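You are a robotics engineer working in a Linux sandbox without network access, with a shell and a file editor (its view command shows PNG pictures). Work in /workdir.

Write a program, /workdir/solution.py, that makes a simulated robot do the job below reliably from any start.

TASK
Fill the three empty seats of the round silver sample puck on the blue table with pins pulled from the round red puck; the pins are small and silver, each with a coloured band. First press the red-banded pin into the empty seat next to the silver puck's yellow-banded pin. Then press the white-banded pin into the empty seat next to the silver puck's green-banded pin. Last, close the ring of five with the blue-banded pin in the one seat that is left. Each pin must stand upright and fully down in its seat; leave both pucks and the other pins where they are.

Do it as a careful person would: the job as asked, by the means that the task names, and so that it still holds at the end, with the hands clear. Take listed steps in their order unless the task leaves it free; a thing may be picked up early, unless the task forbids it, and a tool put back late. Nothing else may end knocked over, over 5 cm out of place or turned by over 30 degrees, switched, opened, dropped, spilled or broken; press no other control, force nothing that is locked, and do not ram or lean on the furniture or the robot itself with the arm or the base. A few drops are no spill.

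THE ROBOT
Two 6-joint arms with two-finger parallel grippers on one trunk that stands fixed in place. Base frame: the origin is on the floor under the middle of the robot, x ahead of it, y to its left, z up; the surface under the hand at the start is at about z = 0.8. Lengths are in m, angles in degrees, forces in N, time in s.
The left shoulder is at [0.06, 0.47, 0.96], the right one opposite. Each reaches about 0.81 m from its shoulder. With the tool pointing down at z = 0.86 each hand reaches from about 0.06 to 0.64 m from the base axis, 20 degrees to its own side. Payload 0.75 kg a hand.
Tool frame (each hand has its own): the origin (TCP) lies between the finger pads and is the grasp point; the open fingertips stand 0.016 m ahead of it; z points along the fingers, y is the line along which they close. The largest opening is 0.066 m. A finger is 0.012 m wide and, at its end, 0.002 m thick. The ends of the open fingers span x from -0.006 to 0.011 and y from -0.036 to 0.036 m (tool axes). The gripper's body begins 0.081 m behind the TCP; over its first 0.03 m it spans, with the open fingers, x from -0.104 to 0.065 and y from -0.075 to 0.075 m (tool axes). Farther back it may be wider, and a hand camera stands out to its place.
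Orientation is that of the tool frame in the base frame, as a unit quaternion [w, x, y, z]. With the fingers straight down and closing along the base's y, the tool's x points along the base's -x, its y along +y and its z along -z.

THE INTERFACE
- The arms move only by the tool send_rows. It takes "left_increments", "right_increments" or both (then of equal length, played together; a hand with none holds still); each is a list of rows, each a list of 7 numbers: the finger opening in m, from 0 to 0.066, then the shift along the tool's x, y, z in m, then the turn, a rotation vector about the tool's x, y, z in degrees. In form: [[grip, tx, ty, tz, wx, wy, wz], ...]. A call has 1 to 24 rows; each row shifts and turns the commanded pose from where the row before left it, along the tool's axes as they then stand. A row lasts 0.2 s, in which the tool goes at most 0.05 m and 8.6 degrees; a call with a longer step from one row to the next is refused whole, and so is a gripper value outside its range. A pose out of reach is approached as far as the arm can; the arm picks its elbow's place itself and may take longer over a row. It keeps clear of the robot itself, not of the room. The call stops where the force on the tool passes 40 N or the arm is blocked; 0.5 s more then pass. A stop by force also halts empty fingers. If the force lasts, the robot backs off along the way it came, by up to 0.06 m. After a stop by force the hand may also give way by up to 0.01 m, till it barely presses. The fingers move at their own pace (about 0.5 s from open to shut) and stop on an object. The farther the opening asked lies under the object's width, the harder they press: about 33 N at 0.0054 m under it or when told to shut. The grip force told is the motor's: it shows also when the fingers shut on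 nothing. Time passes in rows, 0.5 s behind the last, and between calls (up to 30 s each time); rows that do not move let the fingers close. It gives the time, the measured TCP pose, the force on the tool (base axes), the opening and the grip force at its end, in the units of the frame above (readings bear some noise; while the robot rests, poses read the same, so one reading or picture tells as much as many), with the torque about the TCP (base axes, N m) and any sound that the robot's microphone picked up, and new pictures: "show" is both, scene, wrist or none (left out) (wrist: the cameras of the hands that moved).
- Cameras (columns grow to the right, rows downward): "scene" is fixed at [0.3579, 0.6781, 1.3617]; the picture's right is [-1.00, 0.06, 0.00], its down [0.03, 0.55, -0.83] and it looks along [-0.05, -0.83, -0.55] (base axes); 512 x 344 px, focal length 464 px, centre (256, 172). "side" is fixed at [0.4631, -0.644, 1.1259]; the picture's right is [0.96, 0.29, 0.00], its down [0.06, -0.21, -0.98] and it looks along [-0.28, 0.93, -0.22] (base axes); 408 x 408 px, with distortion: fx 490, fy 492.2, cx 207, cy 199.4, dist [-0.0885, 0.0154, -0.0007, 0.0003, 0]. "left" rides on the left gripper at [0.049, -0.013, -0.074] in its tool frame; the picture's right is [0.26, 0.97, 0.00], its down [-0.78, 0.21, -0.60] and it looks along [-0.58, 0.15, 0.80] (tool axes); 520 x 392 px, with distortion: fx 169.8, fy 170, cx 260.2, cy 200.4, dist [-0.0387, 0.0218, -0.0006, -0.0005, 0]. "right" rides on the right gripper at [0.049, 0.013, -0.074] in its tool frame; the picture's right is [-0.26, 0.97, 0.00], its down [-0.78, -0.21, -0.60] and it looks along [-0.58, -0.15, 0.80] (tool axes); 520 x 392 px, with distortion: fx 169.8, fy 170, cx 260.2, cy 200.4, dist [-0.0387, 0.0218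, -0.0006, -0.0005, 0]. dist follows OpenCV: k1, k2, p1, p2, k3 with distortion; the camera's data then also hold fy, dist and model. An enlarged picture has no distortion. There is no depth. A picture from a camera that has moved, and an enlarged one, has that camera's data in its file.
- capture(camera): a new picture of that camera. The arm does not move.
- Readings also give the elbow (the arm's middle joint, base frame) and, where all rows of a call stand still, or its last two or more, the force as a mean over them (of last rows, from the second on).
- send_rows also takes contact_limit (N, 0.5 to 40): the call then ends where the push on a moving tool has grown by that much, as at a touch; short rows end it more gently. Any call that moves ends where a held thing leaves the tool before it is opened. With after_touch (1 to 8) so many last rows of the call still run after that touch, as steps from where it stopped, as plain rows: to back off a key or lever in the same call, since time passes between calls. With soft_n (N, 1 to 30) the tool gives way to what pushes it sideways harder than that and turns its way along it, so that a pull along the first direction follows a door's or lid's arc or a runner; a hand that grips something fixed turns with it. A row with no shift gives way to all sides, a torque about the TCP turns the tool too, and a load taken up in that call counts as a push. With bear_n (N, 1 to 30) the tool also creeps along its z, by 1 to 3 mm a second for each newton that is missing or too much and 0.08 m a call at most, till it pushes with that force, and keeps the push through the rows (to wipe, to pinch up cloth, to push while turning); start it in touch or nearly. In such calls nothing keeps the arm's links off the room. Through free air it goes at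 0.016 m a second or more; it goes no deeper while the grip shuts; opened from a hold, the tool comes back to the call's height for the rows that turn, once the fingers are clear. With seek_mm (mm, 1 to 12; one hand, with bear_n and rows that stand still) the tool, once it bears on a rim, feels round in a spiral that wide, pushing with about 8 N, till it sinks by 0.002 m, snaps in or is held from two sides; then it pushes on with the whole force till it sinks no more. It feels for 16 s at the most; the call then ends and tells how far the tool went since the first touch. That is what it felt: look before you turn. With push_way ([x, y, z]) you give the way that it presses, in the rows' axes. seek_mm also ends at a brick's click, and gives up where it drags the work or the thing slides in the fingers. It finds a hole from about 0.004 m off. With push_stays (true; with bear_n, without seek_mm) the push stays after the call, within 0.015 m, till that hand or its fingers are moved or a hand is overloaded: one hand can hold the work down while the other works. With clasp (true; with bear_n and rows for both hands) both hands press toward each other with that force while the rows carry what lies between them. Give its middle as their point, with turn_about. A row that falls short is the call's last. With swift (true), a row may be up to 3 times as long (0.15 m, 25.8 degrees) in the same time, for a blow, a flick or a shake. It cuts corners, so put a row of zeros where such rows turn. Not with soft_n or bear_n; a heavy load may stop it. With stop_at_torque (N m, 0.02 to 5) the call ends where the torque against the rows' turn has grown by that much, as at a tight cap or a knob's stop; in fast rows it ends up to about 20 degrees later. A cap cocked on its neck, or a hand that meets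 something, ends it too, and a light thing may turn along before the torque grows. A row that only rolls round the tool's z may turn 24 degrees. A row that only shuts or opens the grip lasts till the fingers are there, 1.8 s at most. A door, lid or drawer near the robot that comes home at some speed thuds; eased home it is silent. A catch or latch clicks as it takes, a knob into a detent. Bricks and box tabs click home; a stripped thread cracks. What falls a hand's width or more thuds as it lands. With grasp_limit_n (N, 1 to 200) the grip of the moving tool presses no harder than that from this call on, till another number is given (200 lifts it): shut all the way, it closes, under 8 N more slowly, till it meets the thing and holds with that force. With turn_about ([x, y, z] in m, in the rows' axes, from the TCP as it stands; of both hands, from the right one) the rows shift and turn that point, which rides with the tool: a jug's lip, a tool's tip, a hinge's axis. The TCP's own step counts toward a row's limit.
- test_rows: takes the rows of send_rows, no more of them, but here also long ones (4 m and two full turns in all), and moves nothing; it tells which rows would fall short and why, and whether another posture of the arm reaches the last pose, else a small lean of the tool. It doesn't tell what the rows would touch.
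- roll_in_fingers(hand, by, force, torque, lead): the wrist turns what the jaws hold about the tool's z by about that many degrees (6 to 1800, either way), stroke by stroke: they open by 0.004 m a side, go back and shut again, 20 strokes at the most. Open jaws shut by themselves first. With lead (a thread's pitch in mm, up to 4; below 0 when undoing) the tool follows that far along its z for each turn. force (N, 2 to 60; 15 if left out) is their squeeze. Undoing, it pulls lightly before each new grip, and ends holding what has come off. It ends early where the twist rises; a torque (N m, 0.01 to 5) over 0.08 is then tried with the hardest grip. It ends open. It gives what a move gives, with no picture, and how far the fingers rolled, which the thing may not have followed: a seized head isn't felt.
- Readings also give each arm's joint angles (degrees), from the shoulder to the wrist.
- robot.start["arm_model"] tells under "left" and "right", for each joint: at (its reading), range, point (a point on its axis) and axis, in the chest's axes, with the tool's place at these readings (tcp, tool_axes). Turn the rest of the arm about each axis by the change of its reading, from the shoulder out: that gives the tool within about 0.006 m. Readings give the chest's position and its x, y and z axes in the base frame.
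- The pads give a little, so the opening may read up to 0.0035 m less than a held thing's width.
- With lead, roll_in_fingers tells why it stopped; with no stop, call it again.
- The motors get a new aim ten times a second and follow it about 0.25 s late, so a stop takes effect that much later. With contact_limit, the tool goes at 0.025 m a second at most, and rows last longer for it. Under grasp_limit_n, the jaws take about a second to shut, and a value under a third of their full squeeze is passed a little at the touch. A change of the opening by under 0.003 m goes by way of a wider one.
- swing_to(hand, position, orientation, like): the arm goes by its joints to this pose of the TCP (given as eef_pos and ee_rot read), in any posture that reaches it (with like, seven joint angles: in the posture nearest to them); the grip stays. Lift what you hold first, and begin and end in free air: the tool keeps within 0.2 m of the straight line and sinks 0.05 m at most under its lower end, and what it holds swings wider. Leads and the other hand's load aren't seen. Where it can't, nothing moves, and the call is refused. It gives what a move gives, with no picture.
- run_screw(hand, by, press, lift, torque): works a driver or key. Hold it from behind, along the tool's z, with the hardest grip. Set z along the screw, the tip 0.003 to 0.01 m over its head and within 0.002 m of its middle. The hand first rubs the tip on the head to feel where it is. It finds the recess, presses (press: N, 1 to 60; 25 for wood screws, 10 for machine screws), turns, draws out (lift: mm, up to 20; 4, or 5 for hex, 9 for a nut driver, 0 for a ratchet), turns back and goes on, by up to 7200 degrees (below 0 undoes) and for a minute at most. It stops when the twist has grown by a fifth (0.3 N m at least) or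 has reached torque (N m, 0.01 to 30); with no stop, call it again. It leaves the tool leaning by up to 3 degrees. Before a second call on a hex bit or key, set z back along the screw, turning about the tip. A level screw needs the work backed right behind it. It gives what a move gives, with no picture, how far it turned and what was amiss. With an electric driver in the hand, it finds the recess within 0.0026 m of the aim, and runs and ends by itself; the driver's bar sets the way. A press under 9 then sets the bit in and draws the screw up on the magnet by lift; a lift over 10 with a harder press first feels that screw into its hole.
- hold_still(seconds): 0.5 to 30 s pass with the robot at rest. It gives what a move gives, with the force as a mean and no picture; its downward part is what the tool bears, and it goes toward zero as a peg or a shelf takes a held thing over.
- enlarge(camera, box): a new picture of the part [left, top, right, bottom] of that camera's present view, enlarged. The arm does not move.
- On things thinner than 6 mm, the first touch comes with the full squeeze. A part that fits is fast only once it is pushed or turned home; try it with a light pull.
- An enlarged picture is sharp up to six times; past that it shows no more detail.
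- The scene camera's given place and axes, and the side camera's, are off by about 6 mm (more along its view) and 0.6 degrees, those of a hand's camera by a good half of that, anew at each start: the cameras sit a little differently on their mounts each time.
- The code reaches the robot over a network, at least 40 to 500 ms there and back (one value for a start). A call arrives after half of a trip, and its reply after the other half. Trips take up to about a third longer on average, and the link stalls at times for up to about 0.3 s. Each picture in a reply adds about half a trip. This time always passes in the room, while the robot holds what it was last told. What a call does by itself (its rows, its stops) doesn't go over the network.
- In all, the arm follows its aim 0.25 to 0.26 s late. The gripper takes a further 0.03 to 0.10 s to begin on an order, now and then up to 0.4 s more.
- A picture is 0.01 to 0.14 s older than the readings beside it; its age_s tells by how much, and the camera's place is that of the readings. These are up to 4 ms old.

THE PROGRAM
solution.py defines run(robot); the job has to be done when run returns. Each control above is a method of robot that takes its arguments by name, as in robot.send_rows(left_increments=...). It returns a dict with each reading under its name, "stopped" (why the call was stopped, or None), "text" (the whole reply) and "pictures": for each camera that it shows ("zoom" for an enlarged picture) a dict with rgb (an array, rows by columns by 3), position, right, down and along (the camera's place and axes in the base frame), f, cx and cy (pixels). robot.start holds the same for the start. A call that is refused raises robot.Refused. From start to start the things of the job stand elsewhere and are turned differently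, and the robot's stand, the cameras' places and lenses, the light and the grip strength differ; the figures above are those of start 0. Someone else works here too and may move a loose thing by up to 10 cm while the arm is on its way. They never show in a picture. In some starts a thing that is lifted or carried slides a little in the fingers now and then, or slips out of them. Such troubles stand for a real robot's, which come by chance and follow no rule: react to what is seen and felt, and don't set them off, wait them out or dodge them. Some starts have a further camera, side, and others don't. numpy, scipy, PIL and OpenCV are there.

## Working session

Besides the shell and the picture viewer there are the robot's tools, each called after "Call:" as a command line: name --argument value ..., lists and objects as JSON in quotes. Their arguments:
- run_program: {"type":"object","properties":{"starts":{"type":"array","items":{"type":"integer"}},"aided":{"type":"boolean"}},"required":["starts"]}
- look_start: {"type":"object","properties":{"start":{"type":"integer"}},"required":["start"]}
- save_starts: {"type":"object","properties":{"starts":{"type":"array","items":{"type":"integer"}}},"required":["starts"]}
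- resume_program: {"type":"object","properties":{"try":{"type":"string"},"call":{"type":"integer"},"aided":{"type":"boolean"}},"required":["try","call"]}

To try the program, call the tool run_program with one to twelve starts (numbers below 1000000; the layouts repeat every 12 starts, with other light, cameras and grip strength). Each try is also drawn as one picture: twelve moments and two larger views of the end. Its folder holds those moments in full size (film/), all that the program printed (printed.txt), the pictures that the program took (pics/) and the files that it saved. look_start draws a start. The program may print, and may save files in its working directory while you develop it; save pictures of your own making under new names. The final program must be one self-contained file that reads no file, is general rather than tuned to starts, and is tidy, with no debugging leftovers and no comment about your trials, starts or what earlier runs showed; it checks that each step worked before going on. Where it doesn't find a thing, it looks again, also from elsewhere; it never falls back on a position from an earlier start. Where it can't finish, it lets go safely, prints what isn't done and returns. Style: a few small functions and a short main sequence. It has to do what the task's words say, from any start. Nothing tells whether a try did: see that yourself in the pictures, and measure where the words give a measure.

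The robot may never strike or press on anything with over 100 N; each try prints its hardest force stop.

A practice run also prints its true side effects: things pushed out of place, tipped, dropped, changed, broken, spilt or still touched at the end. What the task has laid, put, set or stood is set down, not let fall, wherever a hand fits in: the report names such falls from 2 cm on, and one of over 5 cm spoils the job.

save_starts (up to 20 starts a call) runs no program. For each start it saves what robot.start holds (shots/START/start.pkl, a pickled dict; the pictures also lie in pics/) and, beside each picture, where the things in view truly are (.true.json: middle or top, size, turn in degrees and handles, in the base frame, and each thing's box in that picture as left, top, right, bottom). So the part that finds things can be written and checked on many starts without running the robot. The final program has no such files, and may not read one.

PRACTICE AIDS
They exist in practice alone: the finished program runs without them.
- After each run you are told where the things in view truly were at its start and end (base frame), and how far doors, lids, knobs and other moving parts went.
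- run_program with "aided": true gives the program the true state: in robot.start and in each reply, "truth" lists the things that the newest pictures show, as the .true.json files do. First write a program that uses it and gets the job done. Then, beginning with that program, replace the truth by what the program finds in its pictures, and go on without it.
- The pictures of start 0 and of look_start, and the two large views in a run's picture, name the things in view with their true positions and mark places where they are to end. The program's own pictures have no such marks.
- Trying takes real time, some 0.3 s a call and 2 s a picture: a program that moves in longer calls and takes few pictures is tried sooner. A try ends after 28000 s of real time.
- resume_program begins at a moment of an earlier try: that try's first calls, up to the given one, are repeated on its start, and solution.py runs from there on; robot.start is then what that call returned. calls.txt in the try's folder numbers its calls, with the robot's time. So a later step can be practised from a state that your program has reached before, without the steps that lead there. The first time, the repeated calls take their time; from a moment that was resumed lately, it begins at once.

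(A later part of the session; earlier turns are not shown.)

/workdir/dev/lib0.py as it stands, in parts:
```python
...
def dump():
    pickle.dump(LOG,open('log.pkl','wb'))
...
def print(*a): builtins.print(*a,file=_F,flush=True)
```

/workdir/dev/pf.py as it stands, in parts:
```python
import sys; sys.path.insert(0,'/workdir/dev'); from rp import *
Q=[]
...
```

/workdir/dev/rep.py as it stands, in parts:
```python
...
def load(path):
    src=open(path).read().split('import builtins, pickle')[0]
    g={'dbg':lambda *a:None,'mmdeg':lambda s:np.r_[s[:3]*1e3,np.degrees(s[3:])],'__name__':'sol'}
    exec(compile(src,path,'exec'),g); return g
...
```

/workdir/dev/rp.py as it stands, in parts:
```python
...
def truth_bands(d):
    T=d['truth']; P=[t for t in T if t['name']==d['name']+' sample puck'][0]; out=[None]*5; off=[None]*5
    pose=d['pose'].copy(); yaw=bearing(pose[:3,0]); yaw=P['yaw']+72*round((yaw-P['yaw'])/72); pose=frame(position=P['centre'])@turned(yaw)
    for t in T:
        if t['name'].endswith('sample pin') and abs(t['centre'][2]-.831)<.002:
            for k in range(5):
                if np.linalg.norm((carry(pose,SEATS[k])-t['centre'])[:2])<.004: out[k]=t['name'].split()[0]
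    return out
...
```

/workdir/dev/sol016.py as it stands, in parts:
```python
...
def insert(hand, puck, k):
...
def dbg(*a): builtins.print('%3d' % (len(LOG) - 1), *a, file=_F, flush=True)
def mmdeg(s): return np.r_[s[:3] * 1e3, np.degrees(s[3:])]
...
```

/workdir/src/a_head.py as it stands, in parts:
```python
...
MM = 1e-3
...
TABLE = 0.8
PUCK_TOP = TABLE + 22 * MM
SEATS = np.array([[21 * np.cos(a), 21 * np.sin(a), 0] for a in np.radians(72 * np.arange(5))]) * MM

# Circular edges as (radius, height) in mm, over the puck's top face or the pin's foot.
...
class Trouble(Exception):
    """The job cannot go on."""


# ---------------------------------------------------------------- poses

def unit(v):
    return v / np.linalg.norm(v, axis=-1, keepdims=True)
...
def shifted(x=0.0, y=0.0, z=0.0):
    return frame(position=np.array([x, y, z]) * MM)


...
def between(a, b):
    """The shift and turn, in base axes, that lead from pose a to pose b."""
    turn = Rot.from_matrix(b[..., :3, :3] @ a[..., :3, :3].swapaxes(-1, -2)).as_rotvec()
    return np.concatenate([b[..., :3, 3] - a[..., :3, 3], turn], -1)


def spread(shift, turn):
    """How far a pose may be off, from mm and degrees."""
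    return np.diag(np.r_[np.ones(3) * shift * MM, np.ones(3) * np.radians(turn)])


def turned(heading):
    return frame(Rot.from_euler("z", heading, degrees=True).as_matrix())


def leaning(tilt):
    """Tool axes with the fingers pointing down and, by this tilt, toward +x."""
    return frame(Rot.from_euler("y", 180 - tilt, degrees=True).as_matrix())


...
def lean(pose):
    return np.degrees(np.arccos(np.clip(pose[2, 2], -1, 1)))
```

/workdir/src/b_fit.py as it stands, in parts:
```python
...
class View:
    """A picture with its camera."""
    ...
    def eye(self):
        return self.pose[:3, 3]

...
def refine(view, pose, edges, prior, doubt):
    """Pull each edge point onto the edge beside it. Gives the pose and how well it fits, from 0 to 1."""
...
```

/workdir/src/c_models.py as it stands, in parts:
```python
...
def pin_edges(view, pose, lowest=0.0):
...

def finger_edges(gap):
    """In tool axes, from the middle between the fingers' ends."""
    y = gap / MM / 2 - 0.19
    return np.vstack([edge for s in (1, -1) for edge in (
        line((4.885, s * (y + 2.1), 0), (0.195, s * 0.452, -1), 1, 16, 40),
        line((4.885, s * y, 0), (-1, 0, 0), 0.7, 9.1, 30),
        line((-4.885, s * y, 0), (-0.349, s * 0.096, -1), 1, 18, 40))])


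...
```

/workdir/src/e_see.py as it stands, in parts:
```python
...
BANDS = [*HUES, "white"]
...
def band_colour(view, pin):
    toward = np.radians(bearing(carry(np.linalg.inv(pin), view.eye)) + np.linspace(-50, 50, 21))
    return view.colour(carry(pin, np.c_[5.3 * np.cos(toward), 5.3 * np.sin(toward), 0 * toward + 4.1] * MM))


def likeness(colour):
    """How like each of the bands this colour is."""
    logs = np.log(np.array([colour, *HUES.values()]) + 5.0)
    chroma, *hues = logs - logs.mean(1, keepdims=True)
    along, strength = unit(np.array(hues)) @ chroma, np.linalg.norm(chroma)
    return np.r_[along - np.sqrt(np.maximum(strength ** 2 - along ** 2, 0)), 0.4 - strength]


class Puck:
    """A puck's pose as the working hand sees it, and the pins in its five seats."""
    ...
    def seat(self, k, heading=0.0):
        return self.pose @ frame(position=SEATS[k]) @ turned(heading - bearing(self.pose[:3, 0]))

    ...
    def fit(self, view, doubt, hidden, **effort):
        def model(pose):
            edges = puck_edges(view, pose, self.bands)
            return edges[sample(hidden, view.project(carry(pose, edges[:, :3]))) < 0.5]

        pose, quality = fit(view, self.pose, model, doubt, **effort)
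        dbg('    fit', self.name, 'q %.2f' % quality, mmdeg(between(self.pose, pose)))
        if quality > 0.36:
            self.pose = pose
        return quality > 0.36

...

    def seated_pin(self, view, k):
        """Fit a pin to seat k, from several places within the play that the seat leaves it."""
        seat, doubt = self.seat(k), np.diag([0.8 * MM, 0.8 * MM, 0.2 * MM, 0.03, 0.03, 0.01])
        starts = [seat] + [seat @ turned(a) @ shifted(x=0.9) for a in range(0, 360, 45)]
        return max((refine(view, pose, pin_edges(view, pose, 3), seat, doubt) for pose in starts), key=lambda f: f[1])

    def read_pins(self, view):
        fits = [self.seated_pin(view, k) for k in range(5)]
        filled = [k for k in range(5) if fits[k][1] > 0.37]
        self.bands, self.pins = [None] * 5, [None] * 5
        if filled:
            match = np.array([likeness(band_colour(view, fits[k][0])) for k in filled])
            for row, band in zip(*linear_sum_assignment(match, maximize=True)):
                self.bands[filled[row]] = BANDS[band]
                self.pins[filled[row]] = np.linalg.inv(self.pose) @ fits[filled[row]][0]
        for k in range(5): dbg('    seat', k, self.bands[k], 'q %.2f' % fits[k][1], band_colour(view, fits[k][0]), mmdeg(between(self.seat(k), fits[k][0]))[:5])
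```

```bash
cd /workdir && cp -r src /tmp/src_016 && cat > /tmp/e.py <<'E'
import sys; sys.path.insert(0,'/workdir/dev'); from ed import *
sub('a_head.py','''    """The job cannot go on."""
''','''    """The job cannot go on."""


class Lost(Exception):
    """A puck or the held pin is not where it was; a new look is needed."""
''')
sub('a_head.py','''PUCK_TOP = TABLE + 22 * MM
''','''PUCK_TOP = TABLE + 22 * MM
RING_HEIGHT = 3
''')
sub('a_head.py','''    return np.diag(np.r_[np.ones(3) * shift * MM, np.ones(3) * np.radians(turn)])''','''    return np.diag(np.r_[np.ones(3) * shift * MM, np.ones(3) * np.radians(turn)])


def turned_spread(pose, shift, turn):
    """The same, given along the pose's own axes."""
    return np.kron(np.eye(2), pose[:3, :3]) @ spread(shift, turn)''')
sub('c_models.py','def finger_edges','''def flange_height(pin):
    """How high in mm the foot's rim stands at its highest, for a pin's pose over a puck's face."""
    return pin[2, 3] / MM + 6 * np.sin(np.radians(lean(pin)))


def finger_edges''')
cut('e_see.py','    def seated_pin',None,'''    def seated_pin(self, view, k):
        """Fit a pin to seat k: anywhere in the play that the seat leaves it, or caught on the ring."""
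        sides = [self.seat(k) @ turned(a) for a in range(0, 360, 45)]
        upright = [self.seat(k)] + [side @ shifted(x=0.9) for side in sides]
        caught = [side @ shifted(1.5, 0, 1.6) @ leaning(196) for side in sides]
        fits = [refine(view, p, pin_edges(view, p, 3), p, spread([0.6, 0.6, 0.2], 1.7)) for p in upright + caught]
        return max(fits, key=lambda found: found[1] - 0.003 * lean(np.linalg.inv(self.pose) @ found[0]))

    def read_pins(self, view):
        fits = [self.seated_pin(view, k) for k in range(5)]
        filled = [k for k in range(5) if fits[k][1] > 0.35]
        self.bands, self.pins = [None] * 5, [None] * 5
        if filled:
            match = np.array([likeness(band_colour(view, fits[k][0])) for k in filled])
            for row, band in zip(*linear_sum_assignment(match, maximize=True)):
                self.bands[filled[row]] = BANDS[band]
                self.pins[filled[row]] = np.linalg.inv(self.pose) @ fits[filled[row]][0]
        for k in range(5): dbg('    seat', k, self.bands[k], 'q %.2f' % fits[k][1], band_colour(view, fits[k][0]), mmdeg(between(self.seat(k), fits[k][0]))[:5])

    def holds(self, k, colour):
        """Whether a pin of this colour stands upright and fully down in seat k."""
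        return self.bands[k] == colour and flange_height(self.pins[k]) < 1.6


''')
sub('e_see.py','''        if quality > 0.36:
            self.pose = pose
        return quality > 0.36''','''        if quality > 0.43:
            self.pose = pose
        return quality > 0.43''')
E
python3 /tmp/e.py; cat > dev/rp2.py <<'E'
import sys; sys.path.insert(0,'/workdir/dev'); from rp import *
R=[]
for p in sorted(glob.glob('/workdir/data/reads_*.pkl'))[int(sys.argv[1])::2]:
    for d in pickle.load(open(p,'rb')):
        v=View(d['pic']); v.pose=d['cam']; pk=Puck(d['name']); pk.pose=d['pose']; tb=truth_bands(d)
        if d['name']=='red' and d['i']>70: continue
        for k in range(5):
            pose,q=pk.seated_pin(v,k); rel=np.linalg.inv(pk.pose)@pose
            R.append((p[20:-4],d['i'],tb[k],q,lean(rel),flange_height(rel)))
pickle.dump(R,open(f'/tmp/rp2_{sys.argv[1]}.pkl','wb'))
E
export OMP_NUM_THREADS=1; timeout 570 python3 dev/rp2.py 0 & timeout 570 python3 dev/rp2.py 1; wait; python3 - <<'E'
import pickle,numpy as np
np.set_printoptions(precision=2,suppress=True,linewidth=200)
R=sum([pickle.load(open(f'/tmp/rp2_{k}.pkl','rb')) for k in (0,1)],[])
F=[r for r in R if r[2]]; E=[r for r in R if not r[2]]
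print(np.sort([r[3] for r in F])[:12],np.sort([r[3] for r in E])[-8:])
for r in sorted(F,key=lambda r:-r[5])[:8]: print(r[:3],np.array(r[3:]))
E
```

```text
[0.41 0.41 0.41 0.42 0.43 0.43 0.44 0.45 0.45 0.45 0.45 0.46] [0.16 0.16 0.16 0.16 0.17 0.17 0.17 0.25]
('015_start0', 56, 'yellow') [ 0.55 16.67  3.31]
('014_start4', 13, 'yellow') [ 0.59 16.3   3.28]
('015_start19', 134, 'white') [ 0.55 15.45  3.24]
('016_start28', 13, 'yellow') [ 0.59 15.68  3.21]
('015_start19', 156, 'white') [ 0.59 15.06  3.2 ]
('015_start3', 112, 'white') [0.52 2.14 0.26]
('015_start19', 178, 'blue') [0.58 1.45 0.24]
('015_start19', 10, 'yellow') [0.66 1.07 0.22]
```

```bash
cd /workdir && ls src dev && cat src/a_head.py src/b_fit.py src/c_models.py
```

```text
dev:
an1.py
an2.py
an3.py
an4.py
arm.py
bias.py
build.py
c1.py
d1.npy
e1.py
e2.py
e3.py
e4.py
e5.py
e6.py
e7.py
e8.py
ed.py
fits.pkl
fits2.pkl
fr.py
hook.py
k1.py
lib0.py
lp.py
mont.py
mv.py
off1.py
p1.py
p2.py
p3.py
pf.py
pl.py
pl2.py
plot.py
rep.py
rp.py
rp2.py
show.sh
sol015.py
sol016.py
t1.py
t2.py
t3.py
vis.py
x1.py
x2.py

src:
a_head.py
b_fit.py
c_models.py
d_arm.py
e_see.py
f_hand.py
g_plan.py
h_job.py
"""Move three sample pins from the red puck into the empty seats of the silver puck.

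The hand's camera sees the fingertips, the held pin and the puck in one picture. Edge models of
all three are fitted to it, and the hand is steered by where they lie relative to each other.
"""
import cv2
import numpy as np
from scipy.optimize import linear_sum_assignment
from scipy.spatial.transform import Rotation as Rot

MM = 1e-3
UP = np.array([0.0, 0.0, 1.0])
TABLE = 0.8
PUCK_TOP = TABLE + 22 * MM
RING_HEIGHT = 3
SEATS = np.array([[21 * np.cos(a), 21 * np.sin(a), 0] for a in np.radians(72 * np.arange(5))]) * MM

# Circular edges as (radius, height) in mm, over the puck's top face or the pin's foot.
PUCK_EDGES = [(32.6, 0.0), (33.5, -0.88), (33.5, -6.6), (33.5, -15.4), (3.6, 0.15)]
RING_EDGES = [(9.27, 2.75), (7.28, 2.88), (9.35, 0.0), (7.25, 0.0)]
PIN_EDGES = [(5.9, 0.35), (5.1, 1.85), (5.3, 3.2), (5.3, 5.2), (5.1, 6.15), (2.2, 8.0)]


class Trouble(Exception):
    """The job cannot go on."""


class Lost(Exception):
    """A puck or the held pin is not where it was; a new look is needed."""


# ---------------------------------------------------------------- poses

def unit(v):
    return v / np.linalg.norm(v, axis=-1, keepdims=True)


def frame(rotation=np.eye(3), position=(0, 0, 0)):
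    out = np.zeros(np.broadcast_shapes(np.shape(rotation)[:-2], np.shape(position)[:-1]) + (4, 4))
    out[..., :3, :3], out[..., :3, 3], out[..., 3, 3] = rotation, position, 1
    return out


def shifted(x=0.0, y=0.0, z=0.0):
    return frame(position=np.array([x, y, z]) * MM)


def carry(pose, points):
    return points @ pose[:3, :3].T + pose[:3, 3]


def stepped(pose, step):
    return frame(Rot.from_rotvec(step[3:]).as_matrix() @ pose[:3, :3], pose[:3, 3] + step[:3])


def between(a, b):
    """The shift and turn, in base axes, that lead from pose a to pose b."""
    turn = Rot.from_matrix(b[..., :3, :3] @ a[..., :3, :3].swapaxes(-1, -2)).as_rotvec()
    return np.concatenate([b[..., :3, 3] - a[..., :3, 3], turn], -1)


def spread(shift, turn):
    """How far a pose may be off, from mm and degrees."""
    return np.diag(np.r_[np.ones(3) * shift * MM, np.ones(3) * np.radians(turn)])


def turned_spread(pose, shift, turn):
    """The same, given along the pose's own axes."""
    return np.kron(np.eye(2), pose[:3, :3]) @ spread(shift, turn)


def turned(heading):
    return frame(Rot.from_euler("z", heading, degrees=True).as_matrix())


def leaning(tilt):
    """Tool axes with the fingers pointing down and, by this tilt, toward +x."""
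    return frame(Rot.from_euler("y", 180 - tilt, degrees=True).as_matrix())


def bearing(v):
    return np.degrees(np.arctan2(v[1], v[0]))


def lean(pose):
    return np.degrees(np.arccos(np.clip(pose[2, 2], -1, 1)))


# ---------------------------------------------------------------- fitting edge models to pictures

class View:
    """A picture with its camera."""

    def __init__(self, picture):
        self.rgb = picture["rgb"].astype(np.float32)
        axes = np.array([picture[k] for k in ("right", "down", "along")], float)
        self.pose = frame(Rot.from_matrix(axes.T).as_matrix(), picture["position"])
        self.f = np.array([picture["f"], picture.get("fy", picture["f"])])
        self.centre = np.array([picture["cx"], picture["cy"]])
        self.dist = np.array(picture.get("dist", np.zeros(5)), float)
        self.size = np.array(self.rgb.shape[1::-1])
        self.gx, self.gy = sharp_slopes(self.rgb)
        self.floor = 1.0 + 4 * np.percentile((self.gx ** 2 + self.gy ** 2).mean(-1), 60)
        self.field = edge_field(self.gx + 1j * self.gy, self.floor)

    @property
    def eye(self):
        return self.pose[:3, 3]

    def project(self, points):
        c = (points - self.eye) @ self.pose[:3, :3]
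        xy = c[..., :2] / np.maximum(c[..., 2:], 1e-3)
        r2 = np.minimum((xy ** 2).sum(-1, keepdims=True), 4)
        return xy * (1 + self.dist[0] * r2 + self.dist[1] * r2 ** 2) * self.f + self.centre

    def inside(self, uv, margin=2):
        return ((uv >= margin) & (uv < self.size - 1 - margin)).all(-1)

    def colour(self, points):
        return np.median(sample(self.rgb, self.project(points)), -2)

    def blurred(self, pixels):
        return cv2.GaussianBlur(self.field, (0, 0), pixels)


def sharp_slopes(rgb):
    """Colour gradients with the soft ones, those of shadows, taken out."""
    tone = 16 * np.sqrt(rgb + 10)
    fine, broad = ([cv2.Sobel(cv2.GaussianBlur(tone, (0, 0), blur), cv2.CV_32F, *d, scale=1 / 8)
                    for d in ((1, 0), (0, 1))] for blur in (0.8, 2.6))
    size = [np.sqrt((gx ** 2 + gy ** 2).sum(-1, keepdims=True)) for gx, gy in (fine, broad)]
    keep = np.clip(1 - 1.15 * size[1] / (size[0] + 1e-3), 0, 1)
    return fine[0] * keep, fine[1] * keep


def edge_field(slopes, floor):
    """Edge strength from 0 to 1 as a vector at twice the edge's angle, so that its sign drops out."""
    field = (slopes ** 2).mean(-1) / ((np.abs(slopes) ** 2).mean(-1) + floor)
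    return np.dstack([field.real, field.imag]).astype(np.float32)


def sample(image, uv):
    grid = np.clip(uv, -9, 9999).astype(np.float32).reshape(-1, uv.shape[-2], 2)
    parts = [cv2.remap(image, grid[k:k + 30000], None, cv2.INTER_LINEAR) for k in range(0, len(grid), 30000)]
    return np.concatenate(parts).reshape(uv.shape[:-1] + image.shape[2:])


def outline(view, pose, edges):
    """Where these edges show when their thing has this pose, and their normals in the picture."""
    points = carry(pose, edges[..., :3])
    uv = view.project(points)
    return uv, unit(view.project(points + 1e-4 * edges[..., 3:] @ pose[:3, :3].T) - uv + 1e-12) @ [[0, 1], [-1, 0]]


def agreement(field, uv, normal):
    x, y = normal[..., 0], normal[..., 1]
    seen = sample(field, uv)
    return (seen[..., 0] * (x * x - y * y) + seen[..., 1] * 2 * x * y).mean(-1)


def jacobian(view, pose, points):
    uv, arm = view.project(points), points - pose[:3, 3]
    return np.stack([view.project(points + s[:3] + np.cross(s[3:], arm)) - uv for s in np.eye(6) * 1e-5], -1) / 1e-5


def search(view, pose, edges, doubt, count, blurs):
    """Annealed random search for the pose at which the edges lie best on the picture's."""
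    rng = np.random.default_rng(0)
    edges = edges[rng.permutation(len(edges))[:350]]
    points = carry(pose, edges[:, :3])
    normal = outline(view, pose, edges)[1]
    rows = jacobian(view, pose, points)
    pixel = np.linalg.norm(rows[:, :, :3], axis=2).mean() * MM
    flat = rows.reshape(-1, 6) @ doubt
    gain, axes = np.linalg.eigh(flat.T @ flat / len(points))
    gain, axes = np.sqrt(np.maximum(gain, 1e-9)) / pixel, doubt @ axes
    steps = rng.normal(size=(count, 6)) @ axes.T
    steps[0] = 0
    for blur in blurs:
        turns = Rot.from_rotvec(steps[:, 3:]).as_matrix()
        moved = (points - pose[:3, 3]) @ turns.transpose(0, 2, 1) + pose[:3, 3] + steps[:, None, :3]
        score = agreement(view.blurred(max(blur * pixel, 0.7)), view.project(moved), normal)
        best = steps[np.argsort(-score)[:count // 150]]
        steps = np.repeat(best, 40, 0)
        steps += (rng.normal(size=steps.shape) * np.minimum(0.5, 0.7 * blur / gain)) @ axes.T
        steps[::40] = best
    return stepped(pose, best[0])


def refine(view, pose, edges, prior, doubt):
    """Pull each edge point onto the edge beside it. Gives the pose and how well it fits, from 0 to 1."""
    for width in (3, 2.5, 2, 2, 1.5, 1.5, 1.5, 1.5):
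        points = carry(pose, edges[:, :3])
        uv, normal = outline(view, pose, edges)
        offsets = np.linspace(-2.5 * width, 2.5 * width, 25)
        probe = uv[:, None] + normal[:, None] * offsets[:, None]
        slope = sample(view.gx, probe) * normal[:, :1, None] + sample(view.gy, probe) * normal[:, 1:, None]
        power = (slope ** 2).mean(-1)
        weight = power * np.exp(-0.5 * (offsets / width) ** 2)
        shift = weight @ offsets / (weight.sum(1) + 1e-6)
        trust = weight.max(1) / (power.max(1) + view.floor) * view.inside(uv, 2 * width) / (1 + (shift / width) ** 2)
        rows = (jacobian(view, pose, points) * normal[:, :, None]).sum(1)
        stiff = np.linalg.inv(doubt @ doubt.T) * (3 * width) ** 2
        pull = 1.6 * rows.T @ (trust * shift) + stiff @ between(pose, prior)
        pose = stepped(pose, np.linalg.solve(rows.T * trust @ rows + stiff, pull))
    return pose, agreement(view.field, *outline(view, pose, edges)) / max(view.inside(uv).mean(), 0.5)


def fit(view, prior, model, doubt, count=1500, blurs=(0.8, 0.6, 0.4, 0.25, 0.18)):
    """Fit a model, a function from a pose to the edges in sight, near the prior pose."""
    rough = search(view, prior, model(prior), doubt, count, blurs)
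    return refine(view, rough, model(rough), prior, doubt)


# ---------------------------------------------------------------- the things' shapes

def circles(edges, centre=(0, 0, 0), spacing=1.0):
    """Rows of point and tangent."""
    out = []
    for radius, height in edges:
        a = np.linspace(0, 2 * np.pi, int(2 * np.pi * radius / spacing), endpoint=False)
        cos, sin = np.cos(a), np.sin(a)
        out.append(np.c_[np.c_[radius * cos, radius * sin, 0 * a + height] * MM + centre, -sin, cos, 0 * a])
    return np.vstack(out)


def line(start, way, first, last, count):
    way = unit(np.array(way, float))
    return np.c_[(np.array(start) + np.linspace(first, last, count)[:, None] * way) * MM, np.tile(way, (count, 1))]


def puck_height(xy, filled):
    height = np.where(np.linalg.norm(xy, axis=-1) < 32.6 * MM, -0.1, -999)
    for seat, pin in zip(SEATS, filled):
        r = np.linalg.norm(xy - seat[:2], axis=-1) / MM
        height = np.where((r > 7.4) & (r < 9.1), 2.8, height)
        if pin:
            height = np.where(r < 6, np.interp(r, [2, 4.9, 5, 5.8, 6], [7.9, 6.0, 1.5, 1.5, 0]), height)
    return height * MM


def puck_edges(view, pose, filled):
    eye = carry(np.linalg.inv(pose), view.eye)
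    body = circles(PUCK_EDGES, spacing=1.4)
    body = body[(body[:, 2] > -0.5 * MM) | (((eye - body[:, :3]) * body[:, :3])[:, :2].sum(1) > 0)]
    edges = np.vstack([body] + [circles(RING_EDGES, seat) for seat in SEATS])
    rays = edges[:, None, :3] + unit(eye - edges[:, None, :3]) * np.r_[0.6:12:0.6, 12:60:1.2][:, None] * MM
    return edges[(rays[..., 2] > puck_height(rays[..., :2], filled)).all(1)]


def pin_edges(view, pose, lowest=0.0):
    toward = unit(carry(np.linalg.inv(pose), view.eye) * [1, 1, 0])
    side = np.cross(UP, toward)
    rims = circles([e for e in PIN_EDGES if e[1] >= lowest], spacing=0.4)
    rims = rims[(rims[:, :3] @ toward > 0) | (rims[:, 2] > 6 * MM)]
    needle = [line(s * 0.4 * side, UP, 9, 18, 45) for s in (1, -1)]
    ends = [line(z * UP + r * toward, side, -0.25, 0.25, 14) for r, z in ((0.4, 8), (0.55, 18.1), (-0.2, 19.6))]
    return np.vstack([rims] + needle + ends)


def flange_height(pin):
    """How high in mm the foot's rim stands at its highest, for a pin's pose over a puck's face."""
    return pin[2, 3] / MM + 6 * np.sin(np.radians(lean(pin)))


def finger_edges(gap):
    """In tool axes, from the middle between the fingers' ends."""
    y = gap / MM / 2 - 0.19
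    return np.vstack([edge for s in (1, -1) for edge in (
        line((4.885, s * (y + 2.1), 0), (0.195, s * 0.452, -1), 1, 16, 40),
        line((4.885, s * y, 0), (-1, 0, 0), 0.7, 9.1, 30),
        line((-4.885, s * y, 0), (-0.349, s * 0.096, -1), 1, 18, 40))])


def finger_clearance(points, gap):
    """The distance in mm of points, given as the finger edges are, from the fingers closing from this gap."""
    x, y, z = np.abs(points[..., 0]) / MM, np.abs(points[..., 1]) / MM, points[..., 2] / MM
    out = y - gap / MM / 2
    return np.max([z, 5 - y, (out - 2.1 + 0.47 * z) / 1.1, (x - 4.9 + 0.35 * z + 0.28 * np.maximum(out, 0)) / 1.1], 0)
```

```bash
cd /workdir && cat src/d_arm.py src/e_see.py
```

```text
# ---------------------------------------------------------------- the arm

class Arm:
    """Kinematics and motion of one arm with soft, sticky joints."""

    JOINTS = [0, 1, 3, 4, 5, 6]
    FINE = [1, 3, 4, 5]

    def __init__(self, robot, name):
        self.robot, self.name = robot, name
        model = robot.start["arm_model"][name]
        chest = frame(np.array(robot.start["chest axes"]).T, robot.start["chest position"])
        self.zero = np.radians(model["at"])[self.JOINTS]
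        self.limits = np.radians(model["range"])[self.JOINTS]
        self.pivots = carry(chest, np.array(model["point"])[self.JOINTS])
        self.axes = unit(np.array(model["axis"])[self.JOINTS] @ chest[:3, :3].T)
        self.tool = chest @ frame(Rot.from_matrix(np.array(model["tool_axes"]).T).as_matrix(), model["tcp"])
        self.shoulder = self.pivots[1]
        self.sag = np.radians([0, -0.65, 0, 0, -0.15, 0])
        self.friction = np.radians([0.15, 1.15, 0.4, 0.15, 0.21, 0.14])
        self.read(robot.start)
        self.aim, self.grip = self.pose, min(self.gap, 0.066)

    def forward(self, q):
        """The tool's pose and the Jacobian, for one set of joint angles or many."""
        link, ways, places = frame(position=np.zeros(q.shape[:-1] + (3,))), [], []
        for k, (axis, pivot) in enumerate(zip(self.axes, self.pivots)):
            ways.append(link[..., :3, :3] @ axis)
            places.append(link[..., :3, :3] @ pivot + link[..., :3, 3])
            turn = Rot.from_rotvec(axis * (q - self.zero)[..., k, None]).as_matrix()
            link = link @ frame(turn, pivot - turn @ pivot)
        pose = link @ self.tool
        columns = [np.concatenate([np.cross(w, pose[..., :3, 3] - p), w], -1) for w, p in zip(ways, places)]
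        return pose, np.stack(columns, -1)

    def inverse(self, goal, q):
        for _ in range(40):
            pose, jac = self.forward(q)
            back = jac.swapaxes(-1, -2)
            step = np.linalg.solve(back @ jac + 1e-5 * np.eye(6), back @ between(pose, goal)[..., None])[..., 0]
            size = np.abs(step).max(-1, keepdims=True)
            q = np.clip(q + step * 0.25 / np.maximum(size, 0.25), *self.limits.T)
            if size.max() < 1e-6:
                break
        return q

    def read(self, reply):
        """Take the joint angles, made finer by the pose that is told with them."""
        w, x, y, z = reply[self.name + "_ee_rot"]
        told = frame(Rot.from_quat([x, y, z, w]).as_matrix(), reply[self.name + "_eef_pos"])
        q = np.radians(reply[self.name + "_joint angles"])[self.JOINTS]
        pose, jac = self.forward(q)
        weight = np.array([6, 6, 6, 0.75, 0.75, 0.75])
        jac = jac * weight[:, None]
        self.q = q + np.linalg.solve(jac.T @ jac + np.eye(6), jac.T @ (weight * between(pose, told)))
        self.pose = self.forward(self.q)[0]
        self.gap = reply[self.name + "_finger_gap"]

    def send(self, poses):
        rows = []
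        for pose in poses:
            step = np.linalg.inv(self.aim) @ pose
            rows.append([self.grip, *step[:3, 3].tolist(), *Rot.from_matrix(step[:3, :3]).as_rotvec(True).tolist()])
            self.aim = pose
        for first in range(0, len(rows), 24):
            reply = self.robot.send_rows(**{self.name + "_increments": rows[first:first + 24]}, show="none")
            self.read(reply)
            if reply["stopped"]:
                self.aim = self.pose
                return False
        return True

    def follow(self, path, learn):
        """Go through these joint angles. Each joint is led by its friction and left in the middle of it.

        The shoulder's sag and friction grow with the reach. What is missed corrects both for the next time.
        """
        path = np.array(path)
        ways = np.diff(path, axis=0)
        ways = np.sign(ways) * (np.abs(ways) * len(ways) > np.radians(0.02))
        reach = np.linalg.norm((self.forward(path)[0][:, :3, 3] - self.shoulder)[:, :2], axis=1)
        load = np.radians(np.outer(reach - 0.55, np.eye(6)[1]))
        middle = path + self.sag - 3.5 * load
        aims = middle + np.vstack([ways[:1], ways]) * (self.friction + 1.2 * load)
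        done = self.send(self.forward(np.vstack([aims, aims[-1], aims[-1], middle[-1]]))[0])
        dbg('      dq', np.degrees(path[-1] - path[0]), 'miss', np.degrees(self.q - path[-1]), 'sag', np.degrees(self.sag), np.degrees(self.friction), '%.2f' % reach[-1])
        if done:
            short = learn * np.clip(path[-1] - self.q, -0.012, 0.012)
            self.sag = self.sag + short
            self.friction = np.maximum(self.friction + short * ways[-1] * [0.2, 0.8, 0.2, 0.1, 0.2, 0.1], 0)
        return done

    def move(self, goal, pace=0.02):
        """Take the tool along a straight line."""
        for _ in range(3):
            step = between(self.pose, goal)
            count = int(np.ceil(max(np.linalg.norm(step[:3]) / pace, np.linalg.norm(step[3:]) / 0.07, 1)))
            path = [self.q]
            for k in range(1, count + 1):
                path.append(self.inverse(stepped(self.pose, step * k / count), path[-1]))
            if self.follow(path, 0.4):
                return
            pace /= 2
        raise Trouble(f"the {self.name} arm is blocked")

    def rates(self, q, point):
        """How a point in tool axes moves with each joint, and how the fingers' line of closing tips."""
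        pose, jac = self.forward(q)
        return np.vstack([jac[:3] + np.cross(jac[3:].T, pose[:3, :3] @ point).T, np.cross(pose[:3, 1], UP) @ jac[3:]])

    def nudge(self, point, shift, learn=0.25):
        """Shift a point by the shoulder's pitch and the wrist alone, which is finer than with all joints."""
        count = int(np.linalg.norm(shift) / (3 * MM)) + 1
        path = [self.q]
        for _ in range(count):
            step = np.zeros(6)
            step[self.FINE] = np.linalg.solve(self.rates(path[-1], point)[:, self.FINE], np.r_[shift / count, 0])
            path.append(path[-1] + step)
        self.follow(path, learn)

    def dip(self, point, depth):
        """Lower a point by the shoulder's pitch alone; what it meets is pressed softly."""
        step = np.eye(6)[1] * -depth / self.rates(self.q, point)[2, 1]
        self.follow(np.linspace(self.q, self.q + step, int(depth / (2 * MM)) + 2), 0)

    def set_grip(self, opening):
        self.grip = opening
        self.send([self.aim] * 5)

    def relax(self):
        self.follow([self.q, self.q], 0)

    def park(self):
        self.move(frame(position=[0.27, 0.42 * np.sign(self.shoulder[1]), 1.08]) @ leaning(0), 0.03)


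# ---------------------------------------------------------------- finding the pucks and their pins

HUES = {"red": (100, 24, 19), "yellow": (140, 110, 28), "green": (28, 68, 35), "blue": (30, 35, 78)}
BANDS = [*HUES, "white"]
RIM = circles([(33.2, -0.4)], spacing=6)


def band_colour(view, pin):
    toward = np.radians(bearing(carry(np.linalg.inv(pin), view.eye)) + np.linspace(-50, 50, 21))
    return view.colour(carry(pin, np.c_[5.3 * np.cos(toward), 5.3 * np.sin(toward), 0 * toward + 4.1] * MM))


def likeness(colour):
    """How like each of the bands this colour is."""
    logs = np.log(np.array([colour, *HUES.values()]) + 5.0)
    chroma, *hues = logs - logs.mean(1, keepdims=True)
    along, strength = unit(np.array(hues)) @ chroma, np.linalg.norm(chroma)
    return np.r_[along - np.sqrt(np.maximum(strength ** 2 - along ** 2, 0)), 0.4 - strength]


class Puck:
    """A puck's pose as the working hand sees it, and the pins in its five seats."""

    def __init__(self, name):
        self.name = name
        self.pose = None
        self.bands = [None] * 5
        self.pins = [None] * 5

    def seat(self, k, heading=0.0):
        return self.pose @ frame(position=SEATS[k]) @ turned(heading - bearing(self.pose[:3, 0]))

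    def needles(self, but):
        return np.array([carry(self.pose, SEATS[k] + z * MM * UP)
                         for k in range(5) if self.bands[k] and k != but for z in (12, 15, 18)]).reshape(-1, 3)

    def has_colour(self, view, pose):
        red, green, _ = view.colour(carry(pose, circles([(10, 0), (31, 0)], spacing=4)[:, :3]))
        return (red > 1.35 * green) == (self.name == "red")

    def spot(self, view):
        """Look all over the table for a disc of the puck's size and colour."""
        grid = np.stack(np.meshgrid(np.arange(0.25, 0.78, 0.003), np.arange(-0.55, 0.55, 0.003), PUCK_TOP), -1)[:, :, 0]
        shown = view.inside(view.project(grid), 5)
        score = np.zeros(shown.shape, np.float32)
        if shown.any():
            rims = RIM + np.pad(grid[shown], ((0, 0), (0, 3)))[:, None]
            score[shown] = agreement(view.blurred(0.7), *outline(view, frame(), rims))
        peaks = (score == cv2.dilate(score, np.ones((27, 27)))) & (score > 0.48)
        for place in grid[peaks][np.argsort(-score[peaks])]:
            if self.has_colour(view, frame(position=place)):
                self.pose = frame(position=place)
                return True
        return False

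    def fit(self, view, doubt, hidden, **effort):
        def model(pose):
            edges = puck_edges(view, pose, self.bands)
            return edges[sample(hidden, view.project(carry(pose, edges[:, :3]))) < 0.5]

        pose, quality = fit(view, self.pose, model, doubt, **effort)
        dbg('    fit', self.name, 'q %.2f' % quality, mmdeg(between(self.pose, pose)))
        if quality > 0.43:
            self.pose = pose
        return quality > 0.43

    def find(self, view, hidden):
        """Fit the puck near its rough place, whichever way it is turned, and read its pins."""
        body = circles(PUCK_EDGES[:2] + PUCK_EDGES[4:], spacing=1)
        pose = search(view, self.pose, body, spread(10, 3), 9000, (3, 2.2, 1.6, 1.2, 0.9, 0.6, 0.4))
        rings = np.vstack([circles(RING_EDGES[:2], seat) for seat in SEATS])
        field = view.blurred(3)
        pose = max((pose @ turned(a) for a in range(-36, 36, 2)),
                   key=lambda p: agreement(field, *outline(view, p, rings)))
        self.pose, self.bands = pose, [None] * 5
        return self.has_colour(view, pose) and self.fit(view, spread(4, 3), hidden, count=6000, blurs=(1.3, 1, 0.8, 0.6, 0.45, 0.3, 0.2))

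    def seated_pin(self, view, k):
        """Fit a pin to seat k: anywhere in the play that the seat leaves it, or caught on the ring."""
        sides = [self.seat(k) @ turned(a) for a in range(0, 360, 45)]
        upright = [self.seat(k)] + [side @ shifted(x=0.9) for side in sides]
        caught = [side @ shifted(1.5, 0, 1.6) @ leaning(196) for side in sides]
        fits = [refine(view, p, pin_edges(view, p, 3), p, spread([0.6, 0.6, 0.2], 1.7)) for p in upright + caught]
        return max(fits, key=lambda found: found[1] - 0.003 * lean(np.linalg.inv(self.pose) @ found[0]))

    def read_pins(self, view):
        fits = [self.seated_pin(view, k) for k in range(5)]
        filled = [k for k in range(5) if fits[k][1] > 0.35]
        self.bands, self.pins = [None] * 5, [None] * 5
        if filled:
            match = np.array([likeness(band_colour(view, fits[k][0])) for k in filled])
            for row, band in zip(*linear_sum_assignment(match, maximize=True)):
                self.bands[filled[row]] = BANDS[band]
                self.pins[filled[row]] = np.linalg.inv(self.pose) @ fits[filled[row]][0]
        for k in range(5): dbg('    seat', k, self.bands[k], 'q %.2f' % fits[k][1], band_colour(view, fits[k][0]), mmdeg(between(self.seat(k), fits[k][0]))[:5])

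    def holds(self, k, colour):
        """Whether a pin of this colour stands upright and fully down in seat k."""
        return self.bands[k] == colour and flange_height(self.pins[k]) < 1.6
```

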